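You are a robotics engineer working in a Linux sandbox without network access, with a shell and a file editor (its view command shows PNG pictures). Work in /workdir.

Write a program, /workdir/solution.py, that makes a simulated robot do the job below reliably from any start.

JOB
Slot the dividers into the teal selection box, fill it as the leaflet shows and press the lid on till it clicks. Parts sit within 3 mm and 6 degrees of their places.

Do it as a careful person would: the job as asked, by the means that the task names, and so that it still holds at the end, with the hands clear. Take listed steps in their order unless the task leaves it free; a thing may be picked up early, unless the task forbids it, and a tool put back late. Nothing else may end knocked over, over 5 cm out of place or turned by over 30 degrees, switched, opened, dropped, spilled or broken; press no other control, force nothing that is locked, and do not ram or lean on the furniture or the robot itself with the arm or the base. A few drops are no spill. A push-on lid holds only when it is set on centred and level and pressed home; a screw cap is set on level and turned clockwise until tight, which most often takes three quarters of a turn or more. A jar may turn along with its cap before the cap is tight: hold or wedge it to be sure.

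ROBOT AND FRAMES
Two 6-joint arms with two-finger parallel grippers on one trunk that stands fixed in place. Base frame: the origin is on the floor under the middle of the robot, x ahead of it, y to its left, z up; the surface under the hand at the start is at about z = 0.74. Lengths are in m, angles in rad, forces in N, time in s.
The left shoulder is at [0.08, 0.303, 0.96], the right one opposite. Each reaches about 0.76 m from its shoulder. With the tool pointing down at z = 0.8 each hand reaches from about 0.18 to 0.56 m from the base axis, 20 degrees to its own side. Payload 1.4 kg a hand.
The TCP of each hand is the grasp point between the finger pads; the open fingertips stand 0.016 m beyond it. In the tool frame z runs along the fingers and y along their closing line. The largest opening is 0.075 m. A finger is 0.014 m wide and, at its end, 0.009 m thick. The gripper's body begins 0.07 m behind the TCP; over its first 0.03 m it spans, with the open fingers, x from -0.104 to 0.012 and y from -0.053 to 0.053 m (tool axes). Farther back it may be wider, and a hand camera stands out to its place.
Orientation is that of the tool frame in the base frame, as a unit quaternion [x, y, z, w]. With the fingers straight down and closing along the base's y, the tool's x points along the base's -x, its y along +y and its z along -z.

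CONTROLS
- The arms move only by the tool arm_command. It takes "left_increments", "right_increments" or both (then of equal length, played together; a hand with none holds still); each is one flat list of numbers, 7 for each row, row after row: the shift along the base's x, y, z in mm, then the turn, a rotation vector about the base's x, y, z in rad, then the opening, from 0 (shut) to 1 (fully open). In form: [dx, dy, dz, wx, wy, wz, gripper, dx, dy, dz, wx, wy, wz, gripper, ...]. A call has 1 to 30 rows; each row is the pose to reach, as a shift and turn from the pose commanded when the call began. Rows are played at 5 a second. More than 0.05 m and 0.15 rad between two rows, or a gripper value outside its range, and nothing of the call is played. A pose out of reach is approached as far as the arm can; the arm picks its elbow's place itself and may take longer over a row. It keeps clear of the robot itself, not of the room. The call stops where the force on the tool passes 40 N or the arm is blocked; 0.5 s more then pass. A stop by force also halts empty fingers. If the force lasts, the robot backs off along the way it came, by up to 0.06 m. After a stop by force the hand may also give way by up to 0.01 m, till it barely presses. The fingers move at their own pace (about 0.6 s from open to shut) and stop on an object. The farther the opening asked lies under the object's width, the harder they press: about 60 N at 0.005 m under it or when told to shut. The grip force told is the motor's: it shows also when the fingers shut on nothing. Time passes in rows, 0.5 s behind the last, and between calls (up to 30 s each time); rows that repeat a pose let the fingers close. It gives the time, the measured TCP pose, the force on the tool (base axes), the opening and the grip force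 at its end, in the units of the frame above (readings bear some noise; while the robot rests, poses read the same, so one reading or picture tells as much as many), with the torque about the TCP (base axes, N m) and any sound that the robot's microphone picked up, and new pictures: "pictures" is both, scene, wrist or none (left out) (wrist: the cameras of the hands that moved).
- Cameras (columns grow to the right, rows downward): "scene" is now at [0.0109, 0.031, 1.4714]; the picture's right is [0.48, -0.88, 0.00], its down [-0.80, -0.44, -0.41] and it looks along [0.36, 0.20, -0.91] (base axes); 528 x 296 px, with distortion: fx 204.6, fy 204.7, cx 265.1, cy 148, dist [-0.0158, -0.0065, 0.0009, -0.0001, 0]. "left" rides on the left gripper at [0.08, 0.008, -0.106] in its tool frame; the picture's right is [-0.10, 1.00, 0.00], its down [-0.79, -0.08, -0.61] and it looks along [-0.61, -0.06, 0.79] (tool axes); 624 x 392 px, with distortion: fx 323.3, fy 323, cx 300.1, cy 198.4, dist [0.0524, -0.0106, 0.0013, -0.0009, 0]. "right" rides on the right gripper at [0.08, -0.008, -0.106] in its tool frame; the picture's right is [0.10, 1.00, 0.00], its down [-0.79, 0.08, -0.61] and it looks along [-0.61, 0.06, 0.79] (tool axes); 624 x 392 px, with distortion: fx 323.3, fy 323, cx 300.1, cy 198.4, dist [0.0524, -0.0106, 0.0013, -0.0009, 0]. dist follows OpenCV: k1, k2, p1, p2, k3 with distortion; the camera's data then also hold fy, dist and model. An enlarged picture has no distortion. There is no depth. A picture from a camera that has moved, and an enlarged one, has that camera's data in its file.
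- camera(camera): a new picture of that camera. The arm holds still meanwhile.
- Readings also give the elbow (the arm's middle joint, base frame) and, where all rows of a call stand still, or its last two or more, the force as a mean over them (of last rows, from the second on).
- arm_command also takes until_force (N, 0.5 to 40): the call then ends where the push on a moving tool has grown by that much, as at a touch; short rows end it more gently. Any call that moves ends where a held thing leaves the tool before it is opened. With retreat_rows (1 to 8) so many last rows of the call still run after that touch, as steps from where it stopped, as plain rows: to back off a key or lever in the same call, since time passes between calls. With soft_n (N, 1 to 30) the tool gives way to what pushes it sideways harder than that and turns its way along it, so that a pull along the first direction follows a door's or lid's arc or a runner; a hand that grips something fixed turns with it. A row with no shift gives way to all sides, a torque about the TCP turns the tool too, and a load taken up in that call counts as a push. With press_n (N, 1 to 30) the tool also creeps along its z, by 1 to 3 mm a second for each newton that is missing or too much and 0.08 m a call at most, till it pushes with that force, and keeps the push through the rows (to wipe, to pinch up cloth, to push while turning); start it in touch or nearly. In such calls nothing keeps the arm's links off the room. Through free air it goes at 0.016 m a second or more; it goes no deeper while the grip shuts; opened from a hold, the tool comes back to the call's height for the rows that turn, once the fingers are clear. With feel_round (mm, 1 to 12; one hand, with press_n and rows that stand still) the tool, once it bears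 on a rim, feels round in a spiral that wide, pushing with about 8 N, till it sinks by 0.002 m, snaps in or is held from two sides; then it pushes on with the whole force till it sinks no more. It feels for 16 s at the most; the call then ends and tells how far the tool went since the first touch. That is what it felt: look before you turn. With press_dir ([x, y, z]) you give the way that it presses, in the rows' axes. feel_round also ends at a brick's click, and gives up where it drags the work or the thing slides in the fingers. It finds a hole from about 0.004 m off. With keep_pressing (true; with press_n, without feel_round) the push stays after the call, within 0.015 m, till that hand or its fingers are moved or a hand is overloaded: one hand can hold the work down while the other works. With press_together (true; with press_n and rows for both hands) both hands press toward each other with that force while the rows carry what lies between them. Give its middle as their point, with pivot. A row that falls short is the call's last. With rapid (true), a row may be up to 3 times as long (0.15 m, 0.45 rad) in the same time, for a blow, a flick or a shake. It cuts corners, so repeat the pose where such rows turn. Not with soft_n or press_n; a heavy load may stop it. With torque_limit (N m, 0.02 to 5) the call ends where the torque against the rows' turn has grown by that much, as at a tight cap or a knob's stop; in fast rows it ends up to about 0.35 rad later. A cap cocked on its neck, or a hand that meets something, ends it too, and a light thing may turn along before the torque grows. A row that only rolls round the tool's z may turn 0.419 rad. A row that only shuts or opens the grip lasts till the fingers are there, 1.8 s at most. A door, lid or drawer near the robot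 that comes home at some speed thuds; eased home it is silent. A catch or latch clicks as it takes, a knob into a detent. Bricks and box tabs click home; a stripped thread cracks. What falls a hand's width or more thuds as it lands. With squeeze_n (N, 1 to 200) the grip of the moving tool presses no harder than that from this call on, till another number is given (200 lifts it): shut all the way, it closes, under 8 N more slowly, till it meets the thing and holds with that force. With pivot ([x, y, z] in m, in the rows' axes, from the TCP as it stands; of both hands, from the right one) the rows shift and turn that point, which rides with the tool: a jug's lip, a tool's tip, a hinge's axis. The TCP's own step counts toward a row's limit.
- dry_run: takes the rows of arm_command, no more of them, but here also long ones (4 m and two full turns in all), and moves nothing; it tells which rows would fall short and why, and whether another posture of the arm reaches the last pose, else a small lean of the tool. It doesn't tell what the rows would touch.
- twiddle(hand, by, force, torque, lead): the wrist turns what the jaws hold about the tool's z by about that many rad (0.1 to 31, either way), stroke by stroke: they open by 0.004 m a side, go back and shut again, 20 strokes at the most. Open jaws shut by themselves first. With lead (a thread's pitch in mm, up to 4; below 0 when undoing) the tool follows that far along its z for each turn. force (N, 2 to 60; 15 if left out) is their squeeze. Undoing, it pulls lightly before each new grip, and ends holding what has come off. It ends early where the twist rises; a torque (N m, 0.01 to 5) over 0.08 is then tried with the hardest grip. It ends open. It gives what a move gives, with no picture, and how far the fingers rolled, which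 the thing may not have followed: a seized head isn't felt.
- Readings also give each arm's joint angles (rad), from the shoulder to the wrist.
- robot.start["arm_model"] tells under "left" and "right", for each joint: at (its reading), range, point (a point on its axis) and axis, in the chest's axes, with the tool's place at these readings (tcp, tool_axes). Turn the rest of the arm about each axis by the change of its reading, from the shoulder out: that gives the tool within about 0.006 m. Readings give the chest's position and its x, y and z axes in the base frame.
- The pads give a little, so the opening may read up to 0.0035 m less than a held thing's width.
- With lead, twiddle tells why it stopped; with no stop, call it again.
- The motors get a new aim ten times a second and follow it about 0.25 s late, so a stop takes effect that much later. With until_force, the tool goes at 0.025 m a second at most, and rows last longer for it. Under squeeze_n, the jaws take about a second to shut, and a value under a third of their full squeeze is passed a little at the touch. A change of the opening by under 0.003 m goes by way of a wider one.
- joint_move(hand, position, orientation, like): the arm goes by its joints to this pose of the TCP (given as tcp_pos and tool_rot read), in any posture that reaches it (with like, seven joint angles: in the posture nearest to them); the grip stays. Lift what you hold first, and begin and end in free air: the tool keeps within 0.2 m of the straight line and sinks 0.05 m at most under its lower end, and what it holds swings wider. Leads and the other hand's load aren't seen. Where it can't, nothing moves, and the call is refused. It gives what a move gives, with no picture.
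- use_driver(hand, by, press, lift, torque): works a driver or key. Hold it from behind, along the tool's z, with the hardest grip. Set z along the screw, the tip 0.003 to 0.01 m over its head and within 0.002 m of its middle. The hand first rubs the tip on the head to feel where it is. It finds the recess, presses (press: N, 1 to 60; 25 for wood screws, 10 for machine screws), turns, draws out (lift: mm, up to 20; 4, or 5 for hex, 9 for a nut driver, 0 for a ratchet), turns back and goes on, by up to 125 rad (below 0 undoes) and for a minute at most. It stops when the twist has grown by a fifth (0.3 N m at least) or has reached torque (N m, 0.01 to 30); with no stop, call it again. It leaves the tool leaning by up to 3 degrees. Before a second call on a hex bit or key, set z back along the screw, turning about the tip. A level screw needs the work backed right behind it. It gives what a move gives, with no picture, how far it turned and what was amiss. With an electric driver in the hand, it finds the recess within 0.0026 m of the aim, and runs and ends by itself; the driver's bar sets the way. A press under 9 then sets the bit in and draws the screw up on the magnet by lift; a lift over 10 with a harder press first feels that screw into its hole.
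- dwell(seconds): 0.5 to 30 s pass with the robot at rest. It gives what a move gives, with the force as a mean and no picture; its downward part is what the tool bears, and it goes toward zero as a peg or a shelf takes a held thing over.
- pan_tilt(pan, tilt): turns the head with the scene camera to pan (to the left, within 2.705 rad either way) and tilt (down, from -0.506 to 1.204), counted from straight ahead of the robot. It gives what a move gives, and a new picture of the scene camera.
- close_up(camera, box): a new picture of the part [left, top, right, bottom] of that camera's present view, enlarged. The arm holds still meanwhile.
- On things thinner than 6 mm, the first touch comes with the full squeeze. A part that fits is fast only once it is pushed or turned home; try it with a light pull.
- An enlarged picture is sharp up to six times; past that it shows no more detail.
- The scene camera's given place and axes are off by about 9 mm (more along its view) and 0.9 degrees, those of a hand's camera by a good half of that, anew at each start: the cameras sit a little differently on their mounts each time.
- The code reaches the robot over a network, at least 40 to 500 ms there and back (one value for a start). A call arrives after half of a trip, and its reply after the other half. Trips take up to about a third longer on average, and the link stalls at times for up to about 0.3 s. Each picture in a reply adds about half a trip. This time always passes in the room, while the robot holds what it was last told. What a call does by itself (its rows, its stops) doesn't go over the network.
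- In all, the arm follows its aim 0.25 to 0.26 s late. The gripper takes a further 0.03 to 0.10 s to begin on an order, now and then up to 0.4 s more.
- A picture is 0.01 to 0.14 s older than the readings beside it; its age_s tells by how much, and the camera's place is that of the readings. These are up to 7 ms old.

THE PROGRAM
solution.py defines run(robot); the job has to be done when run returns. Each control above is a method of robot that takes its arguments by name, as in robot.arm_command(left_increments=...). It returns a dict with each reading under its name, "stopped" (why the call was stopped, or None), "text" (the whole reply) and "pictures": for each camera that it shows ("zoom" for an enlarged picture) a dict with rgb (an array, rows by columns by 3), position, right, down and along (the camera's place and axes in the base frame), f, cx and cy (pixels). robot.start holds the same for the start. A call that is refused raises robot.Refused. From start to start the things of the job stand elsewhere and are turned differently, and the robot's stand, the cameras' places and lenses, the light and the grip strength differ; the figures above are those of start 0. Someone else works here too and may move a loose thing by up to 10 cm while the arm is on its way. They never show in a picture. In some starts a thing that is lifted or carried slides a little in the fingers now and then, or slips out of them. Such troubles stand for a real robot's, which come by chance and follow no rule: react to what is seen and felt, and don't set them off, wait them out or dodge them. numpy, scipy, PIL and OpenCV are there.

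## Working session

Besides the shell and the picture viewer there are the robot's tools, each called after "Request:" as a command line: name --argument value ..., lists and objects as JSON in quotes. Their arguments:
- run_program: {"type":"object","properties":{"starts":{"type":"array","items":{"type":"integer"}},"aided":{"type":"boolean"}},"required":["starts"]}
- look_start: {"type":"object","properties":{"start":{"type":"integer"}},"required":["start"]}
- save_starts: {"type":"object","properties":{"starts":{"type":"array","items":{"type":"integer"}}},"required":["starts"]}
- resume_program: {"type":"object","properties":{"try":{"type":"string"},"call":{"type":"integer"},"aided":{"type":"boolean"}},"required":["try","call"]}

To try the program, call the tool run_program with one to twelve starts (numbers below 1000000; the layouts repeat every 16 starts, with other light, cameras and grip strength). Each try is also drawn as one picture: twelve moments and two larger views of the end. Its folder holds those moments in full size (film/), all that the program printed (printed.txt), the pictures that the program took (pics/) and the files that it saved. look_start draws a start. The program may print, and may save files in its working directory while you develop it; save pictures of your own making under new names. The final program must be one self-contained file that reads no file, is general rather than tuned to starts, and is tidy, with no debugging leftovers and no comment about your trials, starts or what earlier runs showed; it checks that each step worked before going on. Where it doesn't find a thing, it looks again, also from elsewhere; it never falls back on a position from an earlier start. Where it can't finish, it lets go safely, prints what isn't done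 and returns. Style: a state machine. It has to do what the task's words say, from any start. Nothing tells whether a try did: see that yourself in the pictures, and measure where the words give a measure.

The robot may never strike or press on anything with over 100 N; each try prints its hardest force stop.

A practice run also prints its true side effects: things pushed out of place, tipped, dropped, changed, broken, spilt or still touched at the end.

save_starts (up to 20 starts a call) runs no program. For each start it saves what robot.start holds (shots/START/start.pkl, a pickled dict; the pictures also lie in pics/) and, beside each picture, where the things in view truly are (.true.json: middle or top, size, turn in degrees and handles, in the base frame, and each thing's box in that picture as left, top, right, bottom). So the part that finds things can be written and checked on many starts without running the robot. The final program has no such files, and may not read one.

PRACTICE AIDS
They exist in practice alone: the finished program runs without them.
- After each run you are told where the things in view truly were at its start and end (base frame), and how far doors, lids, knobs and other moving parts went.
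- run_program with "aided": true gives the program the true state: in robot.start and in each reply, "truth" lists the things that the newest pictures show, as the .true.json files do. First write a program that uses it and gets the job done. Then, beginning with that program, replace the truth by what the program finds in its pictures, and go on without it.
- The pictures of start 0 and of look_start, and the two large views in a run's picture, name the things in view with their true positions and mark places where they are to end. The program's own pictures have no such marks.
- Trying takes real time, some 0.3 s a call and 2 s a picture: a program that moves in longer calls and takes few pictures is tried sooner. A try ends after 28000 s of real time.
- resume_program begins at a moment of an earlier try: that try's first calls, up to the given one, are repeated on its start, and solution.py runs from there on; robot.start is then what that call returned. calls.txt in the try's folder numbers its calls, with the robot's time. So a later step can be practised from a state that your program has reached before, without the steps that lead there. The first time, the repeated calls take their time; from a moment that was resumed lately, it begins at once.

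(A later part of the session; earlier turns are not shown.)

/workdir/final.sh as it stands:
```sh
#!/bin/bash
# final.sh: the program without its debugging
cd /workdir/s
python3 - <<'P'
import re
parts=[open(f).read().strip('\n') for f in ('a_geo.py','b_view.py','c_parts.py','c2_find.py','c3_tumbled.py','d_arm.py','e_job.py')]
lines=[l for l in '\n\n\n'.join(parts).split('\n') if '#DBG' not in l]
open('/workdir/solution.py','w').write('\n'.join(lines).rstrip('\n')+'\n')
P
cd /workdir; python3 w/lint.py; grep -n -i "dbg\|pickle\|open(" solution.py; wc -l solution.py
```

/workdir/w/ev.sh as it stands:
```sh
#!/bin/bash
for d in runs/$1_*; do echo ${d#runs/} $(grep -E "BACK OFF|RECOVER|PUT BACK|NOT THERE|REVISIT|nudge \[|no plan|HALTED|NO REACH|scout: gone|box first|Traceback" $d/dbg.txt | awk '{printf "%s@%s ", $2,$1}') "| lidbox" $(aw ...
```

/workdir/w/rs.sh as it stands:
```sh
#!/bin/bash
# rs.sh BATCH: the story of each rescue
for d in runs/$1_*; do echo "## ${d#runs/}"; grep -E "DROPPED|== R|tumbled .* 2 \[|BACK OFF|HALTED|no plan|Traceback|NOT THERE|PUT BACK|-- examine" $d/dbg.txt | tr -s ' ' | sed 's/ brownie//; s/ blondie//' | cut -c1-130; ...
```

```bash
cd /workdir && w/rs.sh 064; w/ev.sh 064; for d in runs/064_*; do echo $d; grep -A40 "== R.*'E " $d/dbg.txt | grep -E "grasp off|last look" | head -8; done
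```

```text
## 064_start204
242 DROPPED toffee 5 0.9 False
294 DROPPED toffee 6 0.9 False
344 DROPPED toffee 7 0.9 False
382 BACK OFF
## 064_start205
247 HALTED in grasp stopped in row 10 (left hand): the held thing left the tool; the commanded pose is now the measured one
294 DROPPED toffee 6 1.3 False
317 tumbled toffee 2 [398. 219.7 760.5] tilt 88 merit 4.1
317 == R toffee ('left', 'E cost 3.3 lying -1.57 pitch 0.0>0.0 yaw 0.4>0.0 tilt -1.57 depth 0 pick 0.0 roll 0.03')
363 tumbled toffee 2 [400.1 212.1 760.7] tilt 88 merit 3.7
363 == R toffee ('left', 'T cost 0.8 lying 1.53 pitch -0.6>0.6 yaw 1.6>0.0 tilt 0.33 depth 0 pick 0.1 roll -0.01')
477 DROPPED toffee 8 1.1 False
500 tumbled toffee 2 [481.6 226.6 762.2] tilt 89 merit 4.1
500 == R toffee ('left', 'E cost 3.3 lying -1.57 pitch 0.0>0.0 yaw 0.4>0.0 tilt -1.57 depth 0 pick 0.0 roll 0.02')
543 tumbled toffee 2 [404.2 212.4 758. ] tilt 89 merit 3.7
543 == R toffee ('left', 'T cost 1.0 lying 1.56 pitch -0.6>0.6 yaw 1.6>0.8 tilt 0.36 depth 0 pick 0.2 roll -0.01')
649 DROPPED pistachio 9 1.0 True
672 tumbled pistach 2 [ 442.8 -156. 773.3] tilt 43 merit 2.8
672 == R pistachio ('right', 'T cost 7.1 lying 0.75 pitch -0.1>0.6 yaw -1.6>0.8 tilt 0.05 depth -12 pick 6.9 roll -0.00')
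688 HALTED in turn_over stopped in row 9 (right hand): the held thing left the tool; the commanded pose is now the measured one
714 tumbled pistach 2 [ 438. -121.1 795.8] tilt 0 merit 1.3
714 == R pistachio ('right', 'T cost 0.0 lying -0.00 pitch 0.0>0.0 yaw 0.3>0.0 tilt -0.00 depth 0 pick 0.0 roll -0.00')
## 064_start206
218 DROPPED toffee 5 1.3 False
241 tumbled toffee 2 [409.2 253. 761.6] tilt 88 merit 3.3
241 == R toffee ('left', 'E cost 3.3 lying -0.00 pitch 0.0>0.0 yaw -0.0>0.0 tilt -0.00 depth 0 pick 0.0 roll -0.03')
244 BACK OFF
269 tumbled toffee 2 [460. 263.7 761.2] tilt 88 merit 3.5
269 == R toffee ('left', 'T cost 2.3 lying 1.53 pitch -0.6>0.7 yaw -1.6>0.0 tilt 0.23 depth -18 pick 1.6 roll -0.02')
382 DROPPED toffee 6 1.3 False
405 tumbled toffee 2 [493.2 197.1 764.2] tilt 87 merit 4.1
405 == R toffee ('left', 'E cost 3.3 lying 3.13 pitch 0.1>0.1 yaw -0.4>0.0 tilt 3.13 depth 0 pick 0.0 roll -0.05')
441 tumbled toffee 2 [405.2 262.7 764. ] tilt 87 merit 3.6
441 == R toffee ('left', 'T cost 0.6 lying -1.52 pitch 0.7>-0.6 yaw 1.6>0.8 tilt -0.22 depth 0 pick 0.2 roll -0.00')
529 DROPPED toffee 7 1.0 True
553 tumbled toffee 2 [ 341.8 -110.1 773.2] tilt 40 merit 4.2
553 == R toffee ('left', 'T cost 6.5 lying 0.69 pitch -0.3>0.4 yaw -3.1>0.0 tilt -0.01 depth -5 pick 6.4 roll 0.03')
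## 064_start207
66 no plan for notch-up divider 0
214 HALTED in grasp stopped in row 9 (left hand): the held thing left the tool; the commanded pose is now the measured one
302 DROPPED toffee 6 1.0 True
325 tumbled toffee 2 [439.1 93.1 777.3] tilt 36 merit 4.1
325 == R toffee ('left', 'T cost 6.9 lying -0.64 pitch 0.1>-0.5 yaw -1.5>1.6 tilt -0.04 depth -11 pick 6.8 roll -0.04')
395 DROPPED toffee 7 1.2 True
418 tumbled toffee 2 [339.3 106.2 769.5] tilt 89 merit 2.9
418 == R toffee ('left', 'E cost 3.7 lying 0.03 pitch 0.0>0.0 yaw 0.0>0.0 tilt 0.03 depth -7 pick 0.4 roll 0.02')
465 tumbled toffee 2 [426.7 304.6 762.2] tilt 89 merit 3.7
465 == R toffee ('left', 'T cost 0.7 lying -1.55 pitch 0.7>-0.6 yaw -1.6>1.6 tilt -0.25 depth 0 pick 0.2 roll 0.01')
497 BACK OFF
584 DROPPED pistachio 9 1.0 False
607 tumbled pistach 2 [489. 325.7 765.1] tilt 91 merit 3.3
607 == R pistachio ('left', 'E cost 3.3 lying -0.02 pitch 0.1>0.1 yaw -0.4>0.0 tilt -0.02 depth 0 pick 0.0 roll 0.01')
645 tumbled pistach 2 [499.2 336.8 763.9] tilt 90 merit 3.6
645 == R pistachio ('left', 'T cost 0.9 lying -1.57 pitch 0.7>-0.6 yaw 1.6>-2.0 tilt -0.27 depth 0 pick 0.3 roll -0.03')
064_start204 BACK@382 | lidbox
064_start205 HALTED@247 RECOVER@247 HALTED@688 RECOVER@688 | lidbox
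064_start206 BACK@244 nudge@342 nudge@636 nudge@738 nudge@753 | lidbox
064_start207 no@66 HALTED@214 RECOVER@214 BACK@497 | lidbox
runs/064_start204
runs/064_start205
324 last look [ 0.7  0.4  0.1 -0.5 -0.6  1.5] share 0.69
335 grasp off [ 0.2  0.   0.  -0.   7.4  0. ] width 27.9 1.4
507 last look [ 0.6  0.3 -0.7 -0.4  1.5 -1.1] share 0.63
515 grasp off [ 0.5  0.   0.4  0.  11.5  0. ] width 26.0 3.4
runs/064_start206
410 last look [ 0.  -0.1 -0.4  0.2  0.2  0.4] share 0.58
413 grasp off [ 0.1 -0.  -0.1 -0.   1.8  0. ] width 27.3 2.3
runs/064_start207
426 last look [-0.1  0.8  0.1  0.3 -0.4 -4.9] share 0.53
437 grasp off [-0.1  0.  -0.7 -0.   3.5 -0. ] width 28.7 0.7
612 last look [-0.4 -0.3 -0.  -0.5  0.1  0.6] share 0.93
617 grasp off [ 0.  -0.  -0.7 -0.   3.4  0. ] width 29.3 4.0
```

```bash
cd /workdir && cat w/seg.sh; w/seg.sh 064_start207 40 90; w/seg.sh 064_start206 238 246;  w/seg.sh 064_start207 490 499; w/seg.sh 064_start204 376 384; grep -l "no plan" runs/06[0-3]*/dbg.txt runs/05[56]*/dbg.txt
```

```text
#!/bin/bash
# seg.sh run from to
awk -v a=$2 -v b=$3 '$1>=a && $1<=b' runs/$1/dbg.txt | grep -v "confirm\|notch \[\| follow \| trim \|^[0-9]* -- " | tr -s ' ' | cut -c1-${4:-120}
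40 found [('raspber', [428, 310, 773]), ('toffee ', [448, 470, 773]), ('toffee ', [377, 442, 773]), ('toffee ', [538, 50
40 found [('notch-u', [276, -124, 771]), ('notch-u', [309, -124, 770]), ('notch-d', [342, -123, 770]), ('notch-d', [375,
40 square lid -13.4 deg, 378.7
40 found [('lid', [528, -101, 773])]
40 survey ['lid', 'notch-u', 'notch-u', 'notch-d', 'notch-d', 'raspber', 'toffee ', 'toffee ', 'toffee ', 'toffee ', 'pi
40 == 0 notch-up divider left [ 275.6 -123.7 770.5] yaw -91>-89 pitch 0.2
42 found [('notch-u', [273, -123, 770]), ('notch-d', [306, -138, 770])]
44 aim [ 0.4 -0.9 0.6 -0.4 -1.6 -2. ] share 0.97 s 0.3
44 miss [ 1.8 2.2 -0.7 0.2 -0.8 0.7]
47 last look [ 0.3 0.9 0.3 -0. -1. 1.7] share 0.81
48 clasp 1.5/59.3
49 clasp 1.8/36.9
49 grasp off [ 0.5 0. -1. 0. 2.9 0. ] width 1.8 36.9
53 held [-0. -0.1 0. 1.7 0. 1.6] share 1.00 n 21 w 1.8
53 box left [-1. 0.3 -0.3 2.5 2.7 -0.9] share 0.83 n 109 s 0.7
54 head box [-0.2 -0.2 0.4 0.7 -1.3 0.4] share 0.76
54 side on [ 0.2 0. -0.4 -0.7 2.8 -0.2] share 1.00 n 68
57 held [-0. -0. 0. 1.5 0. -0. ] share 1.00 n 21 w 1.8
57 box left [ 0.3 -0.2 -0.2 0.4 -0.7 -1.1] share 0.81 n 106 s 0.8
57 align [-0.1 0.4 0.8 0.4 1.4 0.1]
58 dipped [ 1.3 -0.9 0. 0.5 1.4 -4.9] [ 0.7 -0.8 3.1] torque 0.09
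59 box left [-1.4 -1. -0.3 0.5 2.4 -4.8] share 0.80 n 99 s 2.0
59 thread [ 0.2 0.5 25.3 2.5 1.1 -1. ]
61 box left [-0.6 -0.5 -0.1 0.4 1.3 -3.3] share 0.76 n 84 s 1.0
61 lowered [-0.3 0. 0.8 3.5 -1.8 0.6] [-0.8 0.8 5.5]
66 box left [ 1.5 -1.1 -0.2 -1.7 -4.6 -5.3] share 0.84 n 109 s 2.1
66 placed notch-u [26. 0.] world [-0. -0.5] 0.1 deg share 1.00
66 no plan for notch-up divider 0
76 found [('raspber', [428, 309, 773]), ('toffee ', [376, 442, 773]), ('toffee ', [538, 507, 774]), ('toffee ', [545, 43
76 found [('notch-u', [307, -123, 771]), ('notch-d', [340, -123, 771]), ('notch-d', [373, -124, 770])]
76 square lid -13.4 deg, 366.4
76 found [('lid', [528, -101, 773])]
76 survey ['lid', 'notch-u', 'notch-d', 'notch-d', 'raspber', 'toffee ', 'toffee ', 'toffee ', 'toffee ', 'pistach', 'pi
76 == 1 notch-up divider right [ 306.9 -123.3 770.5] yaw 89>91 pitch 0.3
78 found [('notch-u', [304, -126, 771]), ('notch-d', [336, -127, 771]), ('notch-d', [369, -127, 770])]
80 aim [-0.3 -0.5 0.4 -0.4 -0.4 0.8] share 1.00 s 0.2
80 miss [-3. -1.1 -3. -5.3 11.6 -1.1]
83 last look [-0.1 -1.7 -0.3 -0. 0.6 -5.5] share 0.96
84 clasp 1.5/58.8
85 clasp 2.0/36.3
86 clasp 2.0/36.6
86 grasp off [ 0.1 -0. 0.4 -0. 3.7 -0. ] width 2.0 36.6
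90 held [ 0. 0. 0. 0. 0. -2.1] share 0.39 n 11 w 2.0
90 box right [-1.1 0. -0. -3. 3.1 1.3] share 0.87 n 141 s 1.0
241 tumbled toffee 2 [409.2 253. 761.6] tilt 88 merit 3.3
241 == R toffee brownie ('left', 'E cost 3.3 lying -0.00 pitch 0.0>0.0 yaw -0.0>0.0 tilt -0.00 depth 0 pick 0.0 roll -0.
244 aim [-2.5 0.7 -0.8 -6.3 13.2 34.8] share 0.17 s 1.1
244 BACK OFF
493 found [('toffee ', [375, 444, 774]), ('toffee ', [538, 507, 774]), ('pistach', [571, 365, 774]), ('pistach', [474, 4
493 square lid -13.4 deg, 383.8
493 found [('lid', [528, -101, 773])]
493 survey ['lid', 'toffee ', 'toffee ', 'pistach', 'pistach', 'pistach', 'pistach']
493 == 7 toffee brownie left [374.8 443.7 774.1] yaw 0>1 pitch 0.0
495 found [('toffee ', [376, 443, 774]), ('pistach', [404, 375, 774]), ('pistach', [474, 402, 775])]
497 aim [ 5.5 8.6 -0.6 3.3 -1.3 -3. ] share 0.38 s 3.1
497 BACK OFF
378 box left [ 0.2 -0.5 -0.1 -1.9 0.2 2.3] share 0.99 n 115 s 0.9
378 placed toffee [-52.3 0. ] world [-0.6 0.8] -0.1 deg share 0.86
378 == 8 toffee brownie left [414.3 321.5 773.3] yaw -70>-91 pitch 0.0
380 found [('pistach', [423, 267, 774]), ('toffee ', [414, 322, 773]), ('pistach', [444, 200, 774]), ('pistach', [358, 2
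382 aim [-6. -6. -1. -4.2 3.9 1.3] share 0.24 s 2.5
382 BACK OFF
runs/060_start279/dbg.txt
runs/060_start280/dbg.txt
runs/060_start282/dbg.txt
runs/062_start208/dbg.txt
runs/055_start250/dbg.txt
runs/055_start253/dbg.txt
runs/055_start257/dbg.txt
runs/055_start259/dbg.txt
runs/056_start262/dbg.txt
runs/056_start265/dbg.txt
```

```bash
cd /workdir && cat s/d_arm.py
```

```text
# ---------------------------------------------------------------- the arms

JOINTS = [0, 1, 3, 4, 5, 6]
FRICTION = np.array([8.5, 26, 23, 24, 20, 15]) * 1e-3
BACKLASH = np.array([3, 1, 0, 2, 3, 1.6]) * 1e-3
WANDER = 2.5e-3
PLATE_EDGE, PLATE_TOP = 0.171, 0.856


class Halted(Exception):
    """The robot stopped a move before its end."""


class FellShort(Halted):
    """A pose was out of the arm's reach."""


def hand_parts(opening):
    """Points that outline the fingers, the gripper's body, the wrist and the camera, in the tool's frame."""
    def block(xs, ys, zs):
        return np.array([[x, y, z] for x in xs for y in ys for z in zs]) * MM

    half = opening / 2 / MM
    fingers = [np.concatenate([block((7, -8 - 0.9 * (16 - z)), (side * half, side * (half + 3 + 0.38 * (16 - z))), [z])
                               for z in range(16, -71, -8)]) for side in (-1, 1)]
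    body = min(half + 35, 53)
    return fingers + [block((12, -104), (-body, body), (-75, -105)),
                      block((-6, -82), (-36, 36), (-105, -230)),
                      block((66, 108), (-26, 26), (-94, -138)),
                      np.r_[block([88], (-16, 16), [-120]), block([0], (-16, 16), [-200])]]


BULK = np.clip(np.concatenate(hand_parts(60 * MM)), [-1, -58 * MM, -1], [1, 58 * MM, 1])


@cache
def hand_skin(opening):
    """Points all over the hand."""
    parts = hand_parts(opening)
    return np.concatenate([*parts, *(np.linspace(a, b, 7) for part in parts for a, b in combinations(part[:12], 2))])


def clearance(T):
    """How far a hand at a pose keeps from the plate that carries the arms."""
    points = apply(T, BULK)
    return np.min(points[points[:, 2] < PLATE_TOP, 0], initial=1.0) - PLATE_EDGE


class Chain:
    """An arm's kinematics as the motors read them."""

    def __init__(self, start, side):
        model, chest = start["arm_model"][side], np.array(start["chest position"])
        self.home = np.array(model["at"])[JOINTS]
        self.points = np.array(model["point"])[JOINTS] + chest
        self.axes = unit(np.array(model["axis"], float)[JOINTS])
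        self.limits = np.array(model["range"])[JOINTS]
        self.tool = frame(model["tcp"] + chest, Rotation.from_matrix(np.array(model["tool_axes"]).T).as_matrix())

    def forward(self, q):
        """The tool's pose and its Jacobian."""
        R, p, axes, points = np.eye(3), np.zeros(3), [], []
        for axis, point, angle in zip(self.axes, self.points, q - self.home):
            axes.append(R @ axis)
            points.append(R @ point + p)
            R = R @ turn(axis * angle)
            p = points[-1] - R @ point
        T = frame(p, R) @ self.tool
        return T, np.vstack([np.cross(axes, T[:3, 3] - points).T, np.transpose(axes)])

    def seed(self, T):
        heading = np.arctan2(*(T[1::-1, 3] - self.points[0, 1::-1]))
        return np.array([heading, 1.0, 1.2, 0.9, np.pi / 2, wrap(heading - np.arctan2(-T[0, 1], T[1, 1]))])

    def solve(self, T, q=None):
        q = self.seed(T) if q is None else q.copy()
        for _ in range(25):
            F, J = self.forward(q)
            miss = np.r_[T[:3, 3] - F[:3, 3], turn_vector(T[:3, :3] @ F[:3, :3].T)]
            if np.abs(miss).max() < 1e-5:
                break
            step = np.linalg.solve(J.T @ J + 1e-5 * np.eye(6), J.T @ miss)
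            q += step * min(1, 0.4 / np.abs(step).max())
        return np.r_[q[:5], wrap(q[5])]


class Arm:
    """One arm. A Kalman filter, fed by the hand's camera, tells where the tool truly is for a
    reading. Moves lead each joint by its friction and droop, which are learnt on the way."""

    def __init__(self, robot, side):
        self.robot, self.side = robot, side
        self.chain = Chain(robot.start, side)
        self.leads = np.array([-FRICTION, FRICTION])
        self.snaps = 0
        self.read(robot.start)
        self.aim = None
        self.opening = FULL_OPENING
        self.sense = np.zeros(6)
        tool = frame(robot.start[side + "_tcp_pos"], Rotation.from_quat(robot.start[side + "_tool_rot"]).as_matrix())
        self.mount = inverse(tool) @ View(robot.start["pictures"][side]).pose
        # Errors: joint zeros, their passing part, backlash, droop, the arm's foot and the tool.
        self.errors = np.r_[np.zeros(12), -BACKLASH, np.zeros(18)]
        self.doubt = spread([0.03] * 6, [WANDER] * 6, [0.0015] * 6, [0.03] * 6,
                            [0.015] * 3, [0.025] * 3, [0.002] * 3, [0.01] * 3)
        self.last_look = self.q

    def read(self, reply):
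        self.q = np.array(reply[self.side + "_joint angles"])[JOINTS]
        self.width = reply[self.side + "_grip_width"]
        self.pinch = reply[self.side + "_finger_force"]
        self.torque = np.array(reply[self.side + "_ft_torque"])
        self.snaps += "snap" in reply.get("text", "")
        self.force = np.array(reply[self.side + "_contact_force"])  #DBG

    # -- where the tool truly is

    def model(self, q, sense):
        """The tool's true pose at a reading, and its derivative by the errors."""
        lever = self.chain.forward(q)[1][2]
        terms = np.hstack([np.eye(6), np.eye(6), np.diag(sense), np.diag(lever)])
        T, J = self.chain.forward(q + terms @ self.errors[:24])
        foot = self.chain.points[0]
        T = frame(foot) @ from_twist(self.errors[24:30]) @ frame(-foot) @ T @ from_twist(self.errors[30:])
        by_foot = np.eye(6)
        by_foot[:3, 3:] = -skew(T[:3, 3] - foot)
        return T, np.hstack([J @ terms, by_foot, np.kron(np.eye(2), T[:3, :3])])

    @property
    def pose(self):
        return self.model(self.q, self.sense)[0]

    def joints_for(self, T, sense=np.zeros(6), q=None, rounds=3):
        q = self.chain.solve(T) if q is None else q
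        for _ in range(rounds):
            q = self.chain.solve(T @ inverse(self.model(q, sense)[0]) @ self.chain.forward(q)[0], q)
        return q

    def strain(self, T):
        """A cost for a pose, which grows as the elbow stretches and is infinite out of reach."""
        q = self.joints_for(T, rounds=1)
        slack = np.min([q - self.chain.limits[:, 0], self.chain.limits[:, 1] - q])
        miss = np.abs(to_twist(inverse(T) @ self.model(q, np.zeros(6))[0])).max()
        if miss > 0.015 or slack < 0.06 or q[2] < 0.7 or clearance(self.chain.forward(q)[0]) < 0:
            return np.inf
        return 1.2 * max(0.0, 1.15 - q[2]) + 3 * max(0.0, 0.9 - q[2])

    def reaches(self, T):
        return self.strain(T) < np.inf

    # -- seeing

    def look(self):
        view = View(self.robot.camera(camera=self.side)["pictures"][self.side])
        view.reading = (self.q, self.sense.copy())
        view.pose = self.pose @ self.mount
        self.hide_hand(view, self.width)
        return view

    def hide_hand(self, view, width):
        view.hidden[:] = 0
        eye = inverse(self.mount)
        edges = finger_edges(width)
        for finger in (edges[:3], edges[3:]):
            points = np.concatenate([edge.points for edge in finger])
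            inner = np.c_[np.full(2, FINGER_FRONT * MM), np.full(2, points[-1, 1]), [FINGER_TIP, -0.05]]
            base = [FINGER_FRONT * MM, points[-1, 1] + np.sign(points[-1, 1]) * 34 * MM, -0.07]
            for part in (points[points[:, 2] > -0.008], np.r_[points[points[:, 2] < 0.0], [base]]):
                view.hide(apply(eye, np.r_[part, inner]), 4)
        view.hidden[int(0.8 * view.size[1]):] = 1

    def hide_in(self, view):
        """Mark this hand in another camera's view."""
        for points in hand_parts(self.width):
            view.hide(apply(inverse(view.pose) @ self.pose, points), 2)

    def find_mount(self, views):
        """Place the camera on the hand by the open fingers' outline in the mean of some pictures."""
        mean = View({**views[0].picture, "rgb": np.mean([view.rgb for view in views], 0)})
        mean.hidden[int(0.79 * mean.size[1]):] = 1
        edges = finger_edges(FULL_OPENING)
        points = np.concatenate([e.points for e in edges])
        side = np.concatenate([e.outward[:, 1] for e in edges])
        slope = cv2.Sobel(cv2.GaussianBlur(mean.rgb.mean(2), (0, 0), 2), cv2.CV_32F, 1, 0)
        shifts = np.stack(np.meshgrid(*[steps_to(24 * MM, 1.5 * MM)] * 3), -1).reshape(-1, 3)
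        eye = inverse(self.mount)
        uv = mean.project(apply(eye, points + shifts[:, None]))
        votes = np.clip(map_coordinates(slope, [uv[..., 1], uv[..., 0]], order=0, mode="nearest") * side, -20, 60)
        guesses = [eye @ frame(shift) for shift in shifts[np.argsort(-votes.sum(1))[:5]]]
        fit = best_fit(mean, lambda _: edges, eye, spread([6 * MM] * 3, [0.008] * 3), guesses, (6, 4, 2.5, 2))
        dbg("mount", self.side, fit.shift * 1000, "share %.2f" % fit.share)  #DBG
        if fit.share > 0.7:
            self.mount = inverse(fit.T)
        return fit.share > 0.7

    def measure(self, view, pose, model, free, least, guesses=(None,), reaches=REACHES):
        """Fit a thing that is expected at `pose`, give or take the covariance `free`.
        A good fit also corrects the arm's errors. Returns the thing's pose, or None."""
        q, sense = view.reading
        fade = np.ones(36)
        fade[6:12] = np.exp(-np.linalg.norm(q - self.last_look) / 0.3)
        self.errors, self.last_look = self.errors * fade, q
        self.doubt = self.doubt * np.outer(fade, fade) + np.diag(1 - fade ** 2) * WANDER ** 2
        tool, H = self.model(q, sense)
        carry = np.eye(6)
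        carry[:3, 3:] = -skew(pose[:3, 3] - tool[:3, 3])
        H = np.kron(np.eye(2), pose[:3, :3].T) @ carry @ H
        doubt = H @ self.doubt @ H.T + free + spread([0.15 * MM] * 3, [0.0015] * 3)
        fit = best_fit(view, model, inverse(tool @ self.mount) @ pose, doubt, guesses, reaches)
        self.last_fit = fit  #DBG
        if fit.share < least or fit.surprise > 8:
            return None
        gain = self.doubt @ H.T @ np.linalg.inv(doubt)
        self.errors = self.errors - gain @ fit.shift
        self.doubt = self.doubt - gain @ (doubt - fit.doubt) @ gain.T
        view.pose = self.model(q, sense)[0] @ self.mount
        return pose @ from_twist(free @ np.linalg.solve(doubt, fit.shift))

    # -- moving

    def resync(self):
        """Command the pose that is read, so that the commanded pose is known again."""
        self.aim = self.chain.forward(self.q)[0]
        with suppress(self.robot.Refused):
            self.read(self.robot.joint_move(hand=self.side, position=self.aim[:3, 3].tolist(),
                                            orientation=Rotation.from_matrix(self.aim[:3, :3]).as_quat().tolist(),
                                            like=np.insert(self.q, 2, 0).tolist()))

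    def play(self, aims, opening=None, **options):
        """Play joint aims, one a row."""
        if opening is not None:
            self.opening = opening
        if self.aim is None:
            self.resync()
        rows, last = [], self.aim
        for q in aims:
            T = self.chain.forward(q)[0]
            T[0, 3] -= min(clearance(T), 0.0)
            shift, spin = T[:3, 3] - last[:3, 3], turn_vector(T[:3, :3] @ last[:3, :3].T)
            parts = int(max(np.linalg.norm(shift) / 0.048, np.linalg.norm(spin) / 0.145)) + 1
            for part in np.arange(1, parts + 1) / parts:
                rows.append(frame(last[:3, 3] + shift * part, turn(spin * part) @ last[:3, :3]))
            last = T
        for first in range(0, len(rows), 30):
            batch = rows[first:first + 30]
            numbers = [np.r_[(T[:3, 3] - self.aim[:3, 3]) / MM, turn_vector(T[:3, :3] @ self.aim[:3, :3].T),
                             np.clip(self.opening / FULL_OPENING, 0, 1)] for T in batch]
            reply = self.robot.arm_command(**{self.side + "_increments": np.ravel(numbers).tolist()},
                                           pictures="none", **options)
            self.read(reply)
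            self.aim = batch[-1]
            dbg_reply(self, reply)  #DBG
            if reply["stopped"] or "approached as far" in reply["text"]:
                self.aim = None
                raise Halted(reply["stopped"]) if reply["stopped"] else FellShort()

    def lead(self, sense):
        """By how much the aims must lead the readings for the joints to slide in a sense."""
        return self.leads.mean(0) + sense * np.ptp(self.leads, axis=0) / 2

    def follow(self, path, rate, hold=1, **options):
        """Make the joints follow a path of readings; learn at a rate from where they end."""
        path = np.array(path)
        steps = gaussian_filter1d(np.diff(np.r_[[self.q], path], axis=0), 0.8, axis=0, mode="nearest")
        senses = np.clip(steps * len(path) / 0.002, -1, 1)
        for sense in senses:
            self.sense = np.where(np.abs(sense) > 0.9, np.sign(sense), self.sense)
        aims = list(path + self.lead(senses))
        self.play(aims + aims[-1:] * hold, **options)
        nominal = np.array([-FRICTION, FRICTION])
        self.leads += rate * (path[-1] - self.q) * (senses[-1] * [[-1], [1]] > 0.9)
        self.leads = nominal + np.clip(self.leads - nominal, -0.9 * FRICTION, 0.9 * FRICTION)
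        dbg("follow", self.side, (self.q - path[-1]) * 1000, "leads", np.round(self.leads * 1000).astype(int).tolist(), lvl=3)  #DBG

    def go(self, T, pace=0.03, **options):
        """Move to a true pose, to within a few millimetres. The joints turn evenly, and so does the height change."""
        goal = self.joints_for(T)
        ends = [self.chain.forward(q)[0] for q in (self.q, goal)]
        count = int(max(np.linalg.norm(ends[1][:3, 3] - ends[0][:3, 3]), np.abs(goal - self.q).max() / 3) / pace) + 2
        path = []
        for part in np.arange(1, count + 1) / count:
            part = (part + np.sin(np.pi * part / 2) ** 2) / 2
            q = self.q + (goal - self.q) * part
            between = self.chain.forward(q)[0]
            between[2, 3] = ends[0][2, 3] + (ends[1][2, 3] - ends[0][2, 3]) * part
            path.append(self.chain.solve(between, q))
        self.follow(path, 0.3, **options)

    def line(self, T, pace=0.003, rate=0.6, **options):
        """Move the tool slowly along a straight line to a true pose."""
        start = self.pose
        gap = to_twist(inverse(start) @ T)
        count = int(max(np.linalg.norm(gap[:3]), 0.1 * np.linalg.norm(gap[3:])) / pace) + 2
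        change = self.joints_for(T, self.sense, self.q) - self.q
        sense = np.where(np.abs(change) > 0.004, np.sign(change), self.sense)
        path, q = [], self.q
        for part in np.arange(1, count + 1) / count:
            q = self.joints_for(start @ from_twist(gap * part), sense, q, rounds=2)
            path.append(q)
        self.follow(path, rate, **options)

    def rise(self, height, pace=0.008):
        """Move straight up, as far as the arm reaches."""
        if height > 0:
            with suppress(FellShort):
                self.line(raised(self.pose, height), pace, 0, hold=0)

    def trim(self, T, within=0.5 * MM, most=20 * MM):
        """Take up a small miss in x, y and heading with the wrist, whose joints slip in the finest steps."""
        for attempt in range(6):
            pose, J = self.model(self.q, self.sense)
            miss = np.r_[(T - pose)[:2, 3], turn_vector(T[:3, :3] @ pose[:3, :3].T)[2]]
            dbg("trim", miss * 1000, lvl=3)  #DBG
            if not within * (1 + attempt / 5) < np.linalg.norm(miss * [1, 1, 0.07]) < most:
                break
            step = np.r_[0, 0, 0, np.linalg.solve(J[np.ix_([0, 1, 5], [3, 4, 5])], miss)]
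            sense = np.where(np.abs(step) > 0.0015, np.sign(step), self.sense)
            step = (step - self.errors[12:18] * (sense - self.sense)) * (np.abs(step) > 0.0015)
            self.follow([self.q + np.sign(step) * np.maximum(0.85 * np.abs(step), 0.002)], 0.7, hold=2)

    def grip(self, opening, rows=4, **options):
        """Work the fingers, or press, with the joints at ease."""
        self.play([self.q + self.lead(0)] * rows, opening, **options)

    def shut(self, grip):
        """Close the fingers, and wait till they rest on what is between them."""
        for attempt in range(7):
            before = self.width
            with suppress(Halted):
                self.grip(grip.stop, 3, squeeze_n=grip.squeeze + 0.1 * max(0, attempt - 1))
                dbg("clasp %.1f/%.1f" % (self.width * 1000, self.pinch), lvl=2)  #DBG
                if abs(self.width - before) < 0.4 * MM and self.width < grip.most:
                    return

    def clasp(self, grip):
        """Take hold. A light hold is taken afresh, as a harder squeeze would come in a jerk that crushes cake."""
        self.shut(grip)
        for _ in range(3):
            if not grip.light < self.width < grip.most + 1.5 * MM:
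                break
            self.grip(self.width + 12 * MM, 3)
            self.shut(grip)

    def holds(self, grip):
        return grip.least < self.width < grip.most + 3 * MM and (self.width > grip.stop + 1.5 * MM or self.pinch > 1.5)
```

```bash
cd /workdir && cp -r s s_bak_064 && ./final.sh && cp solution.py final_065.py
```

```text
undefined set()
attrs {'self.__dict__', 'self.dot_radius', 'self.layers', 'self.STEP', 'self.dots', 'self.foods', 'kind.dot_radius', 'kind.dots', 'kind.foods', 'kind.layers', 'plan.STEP'}
unused {'_'}
2151 solution.py
```

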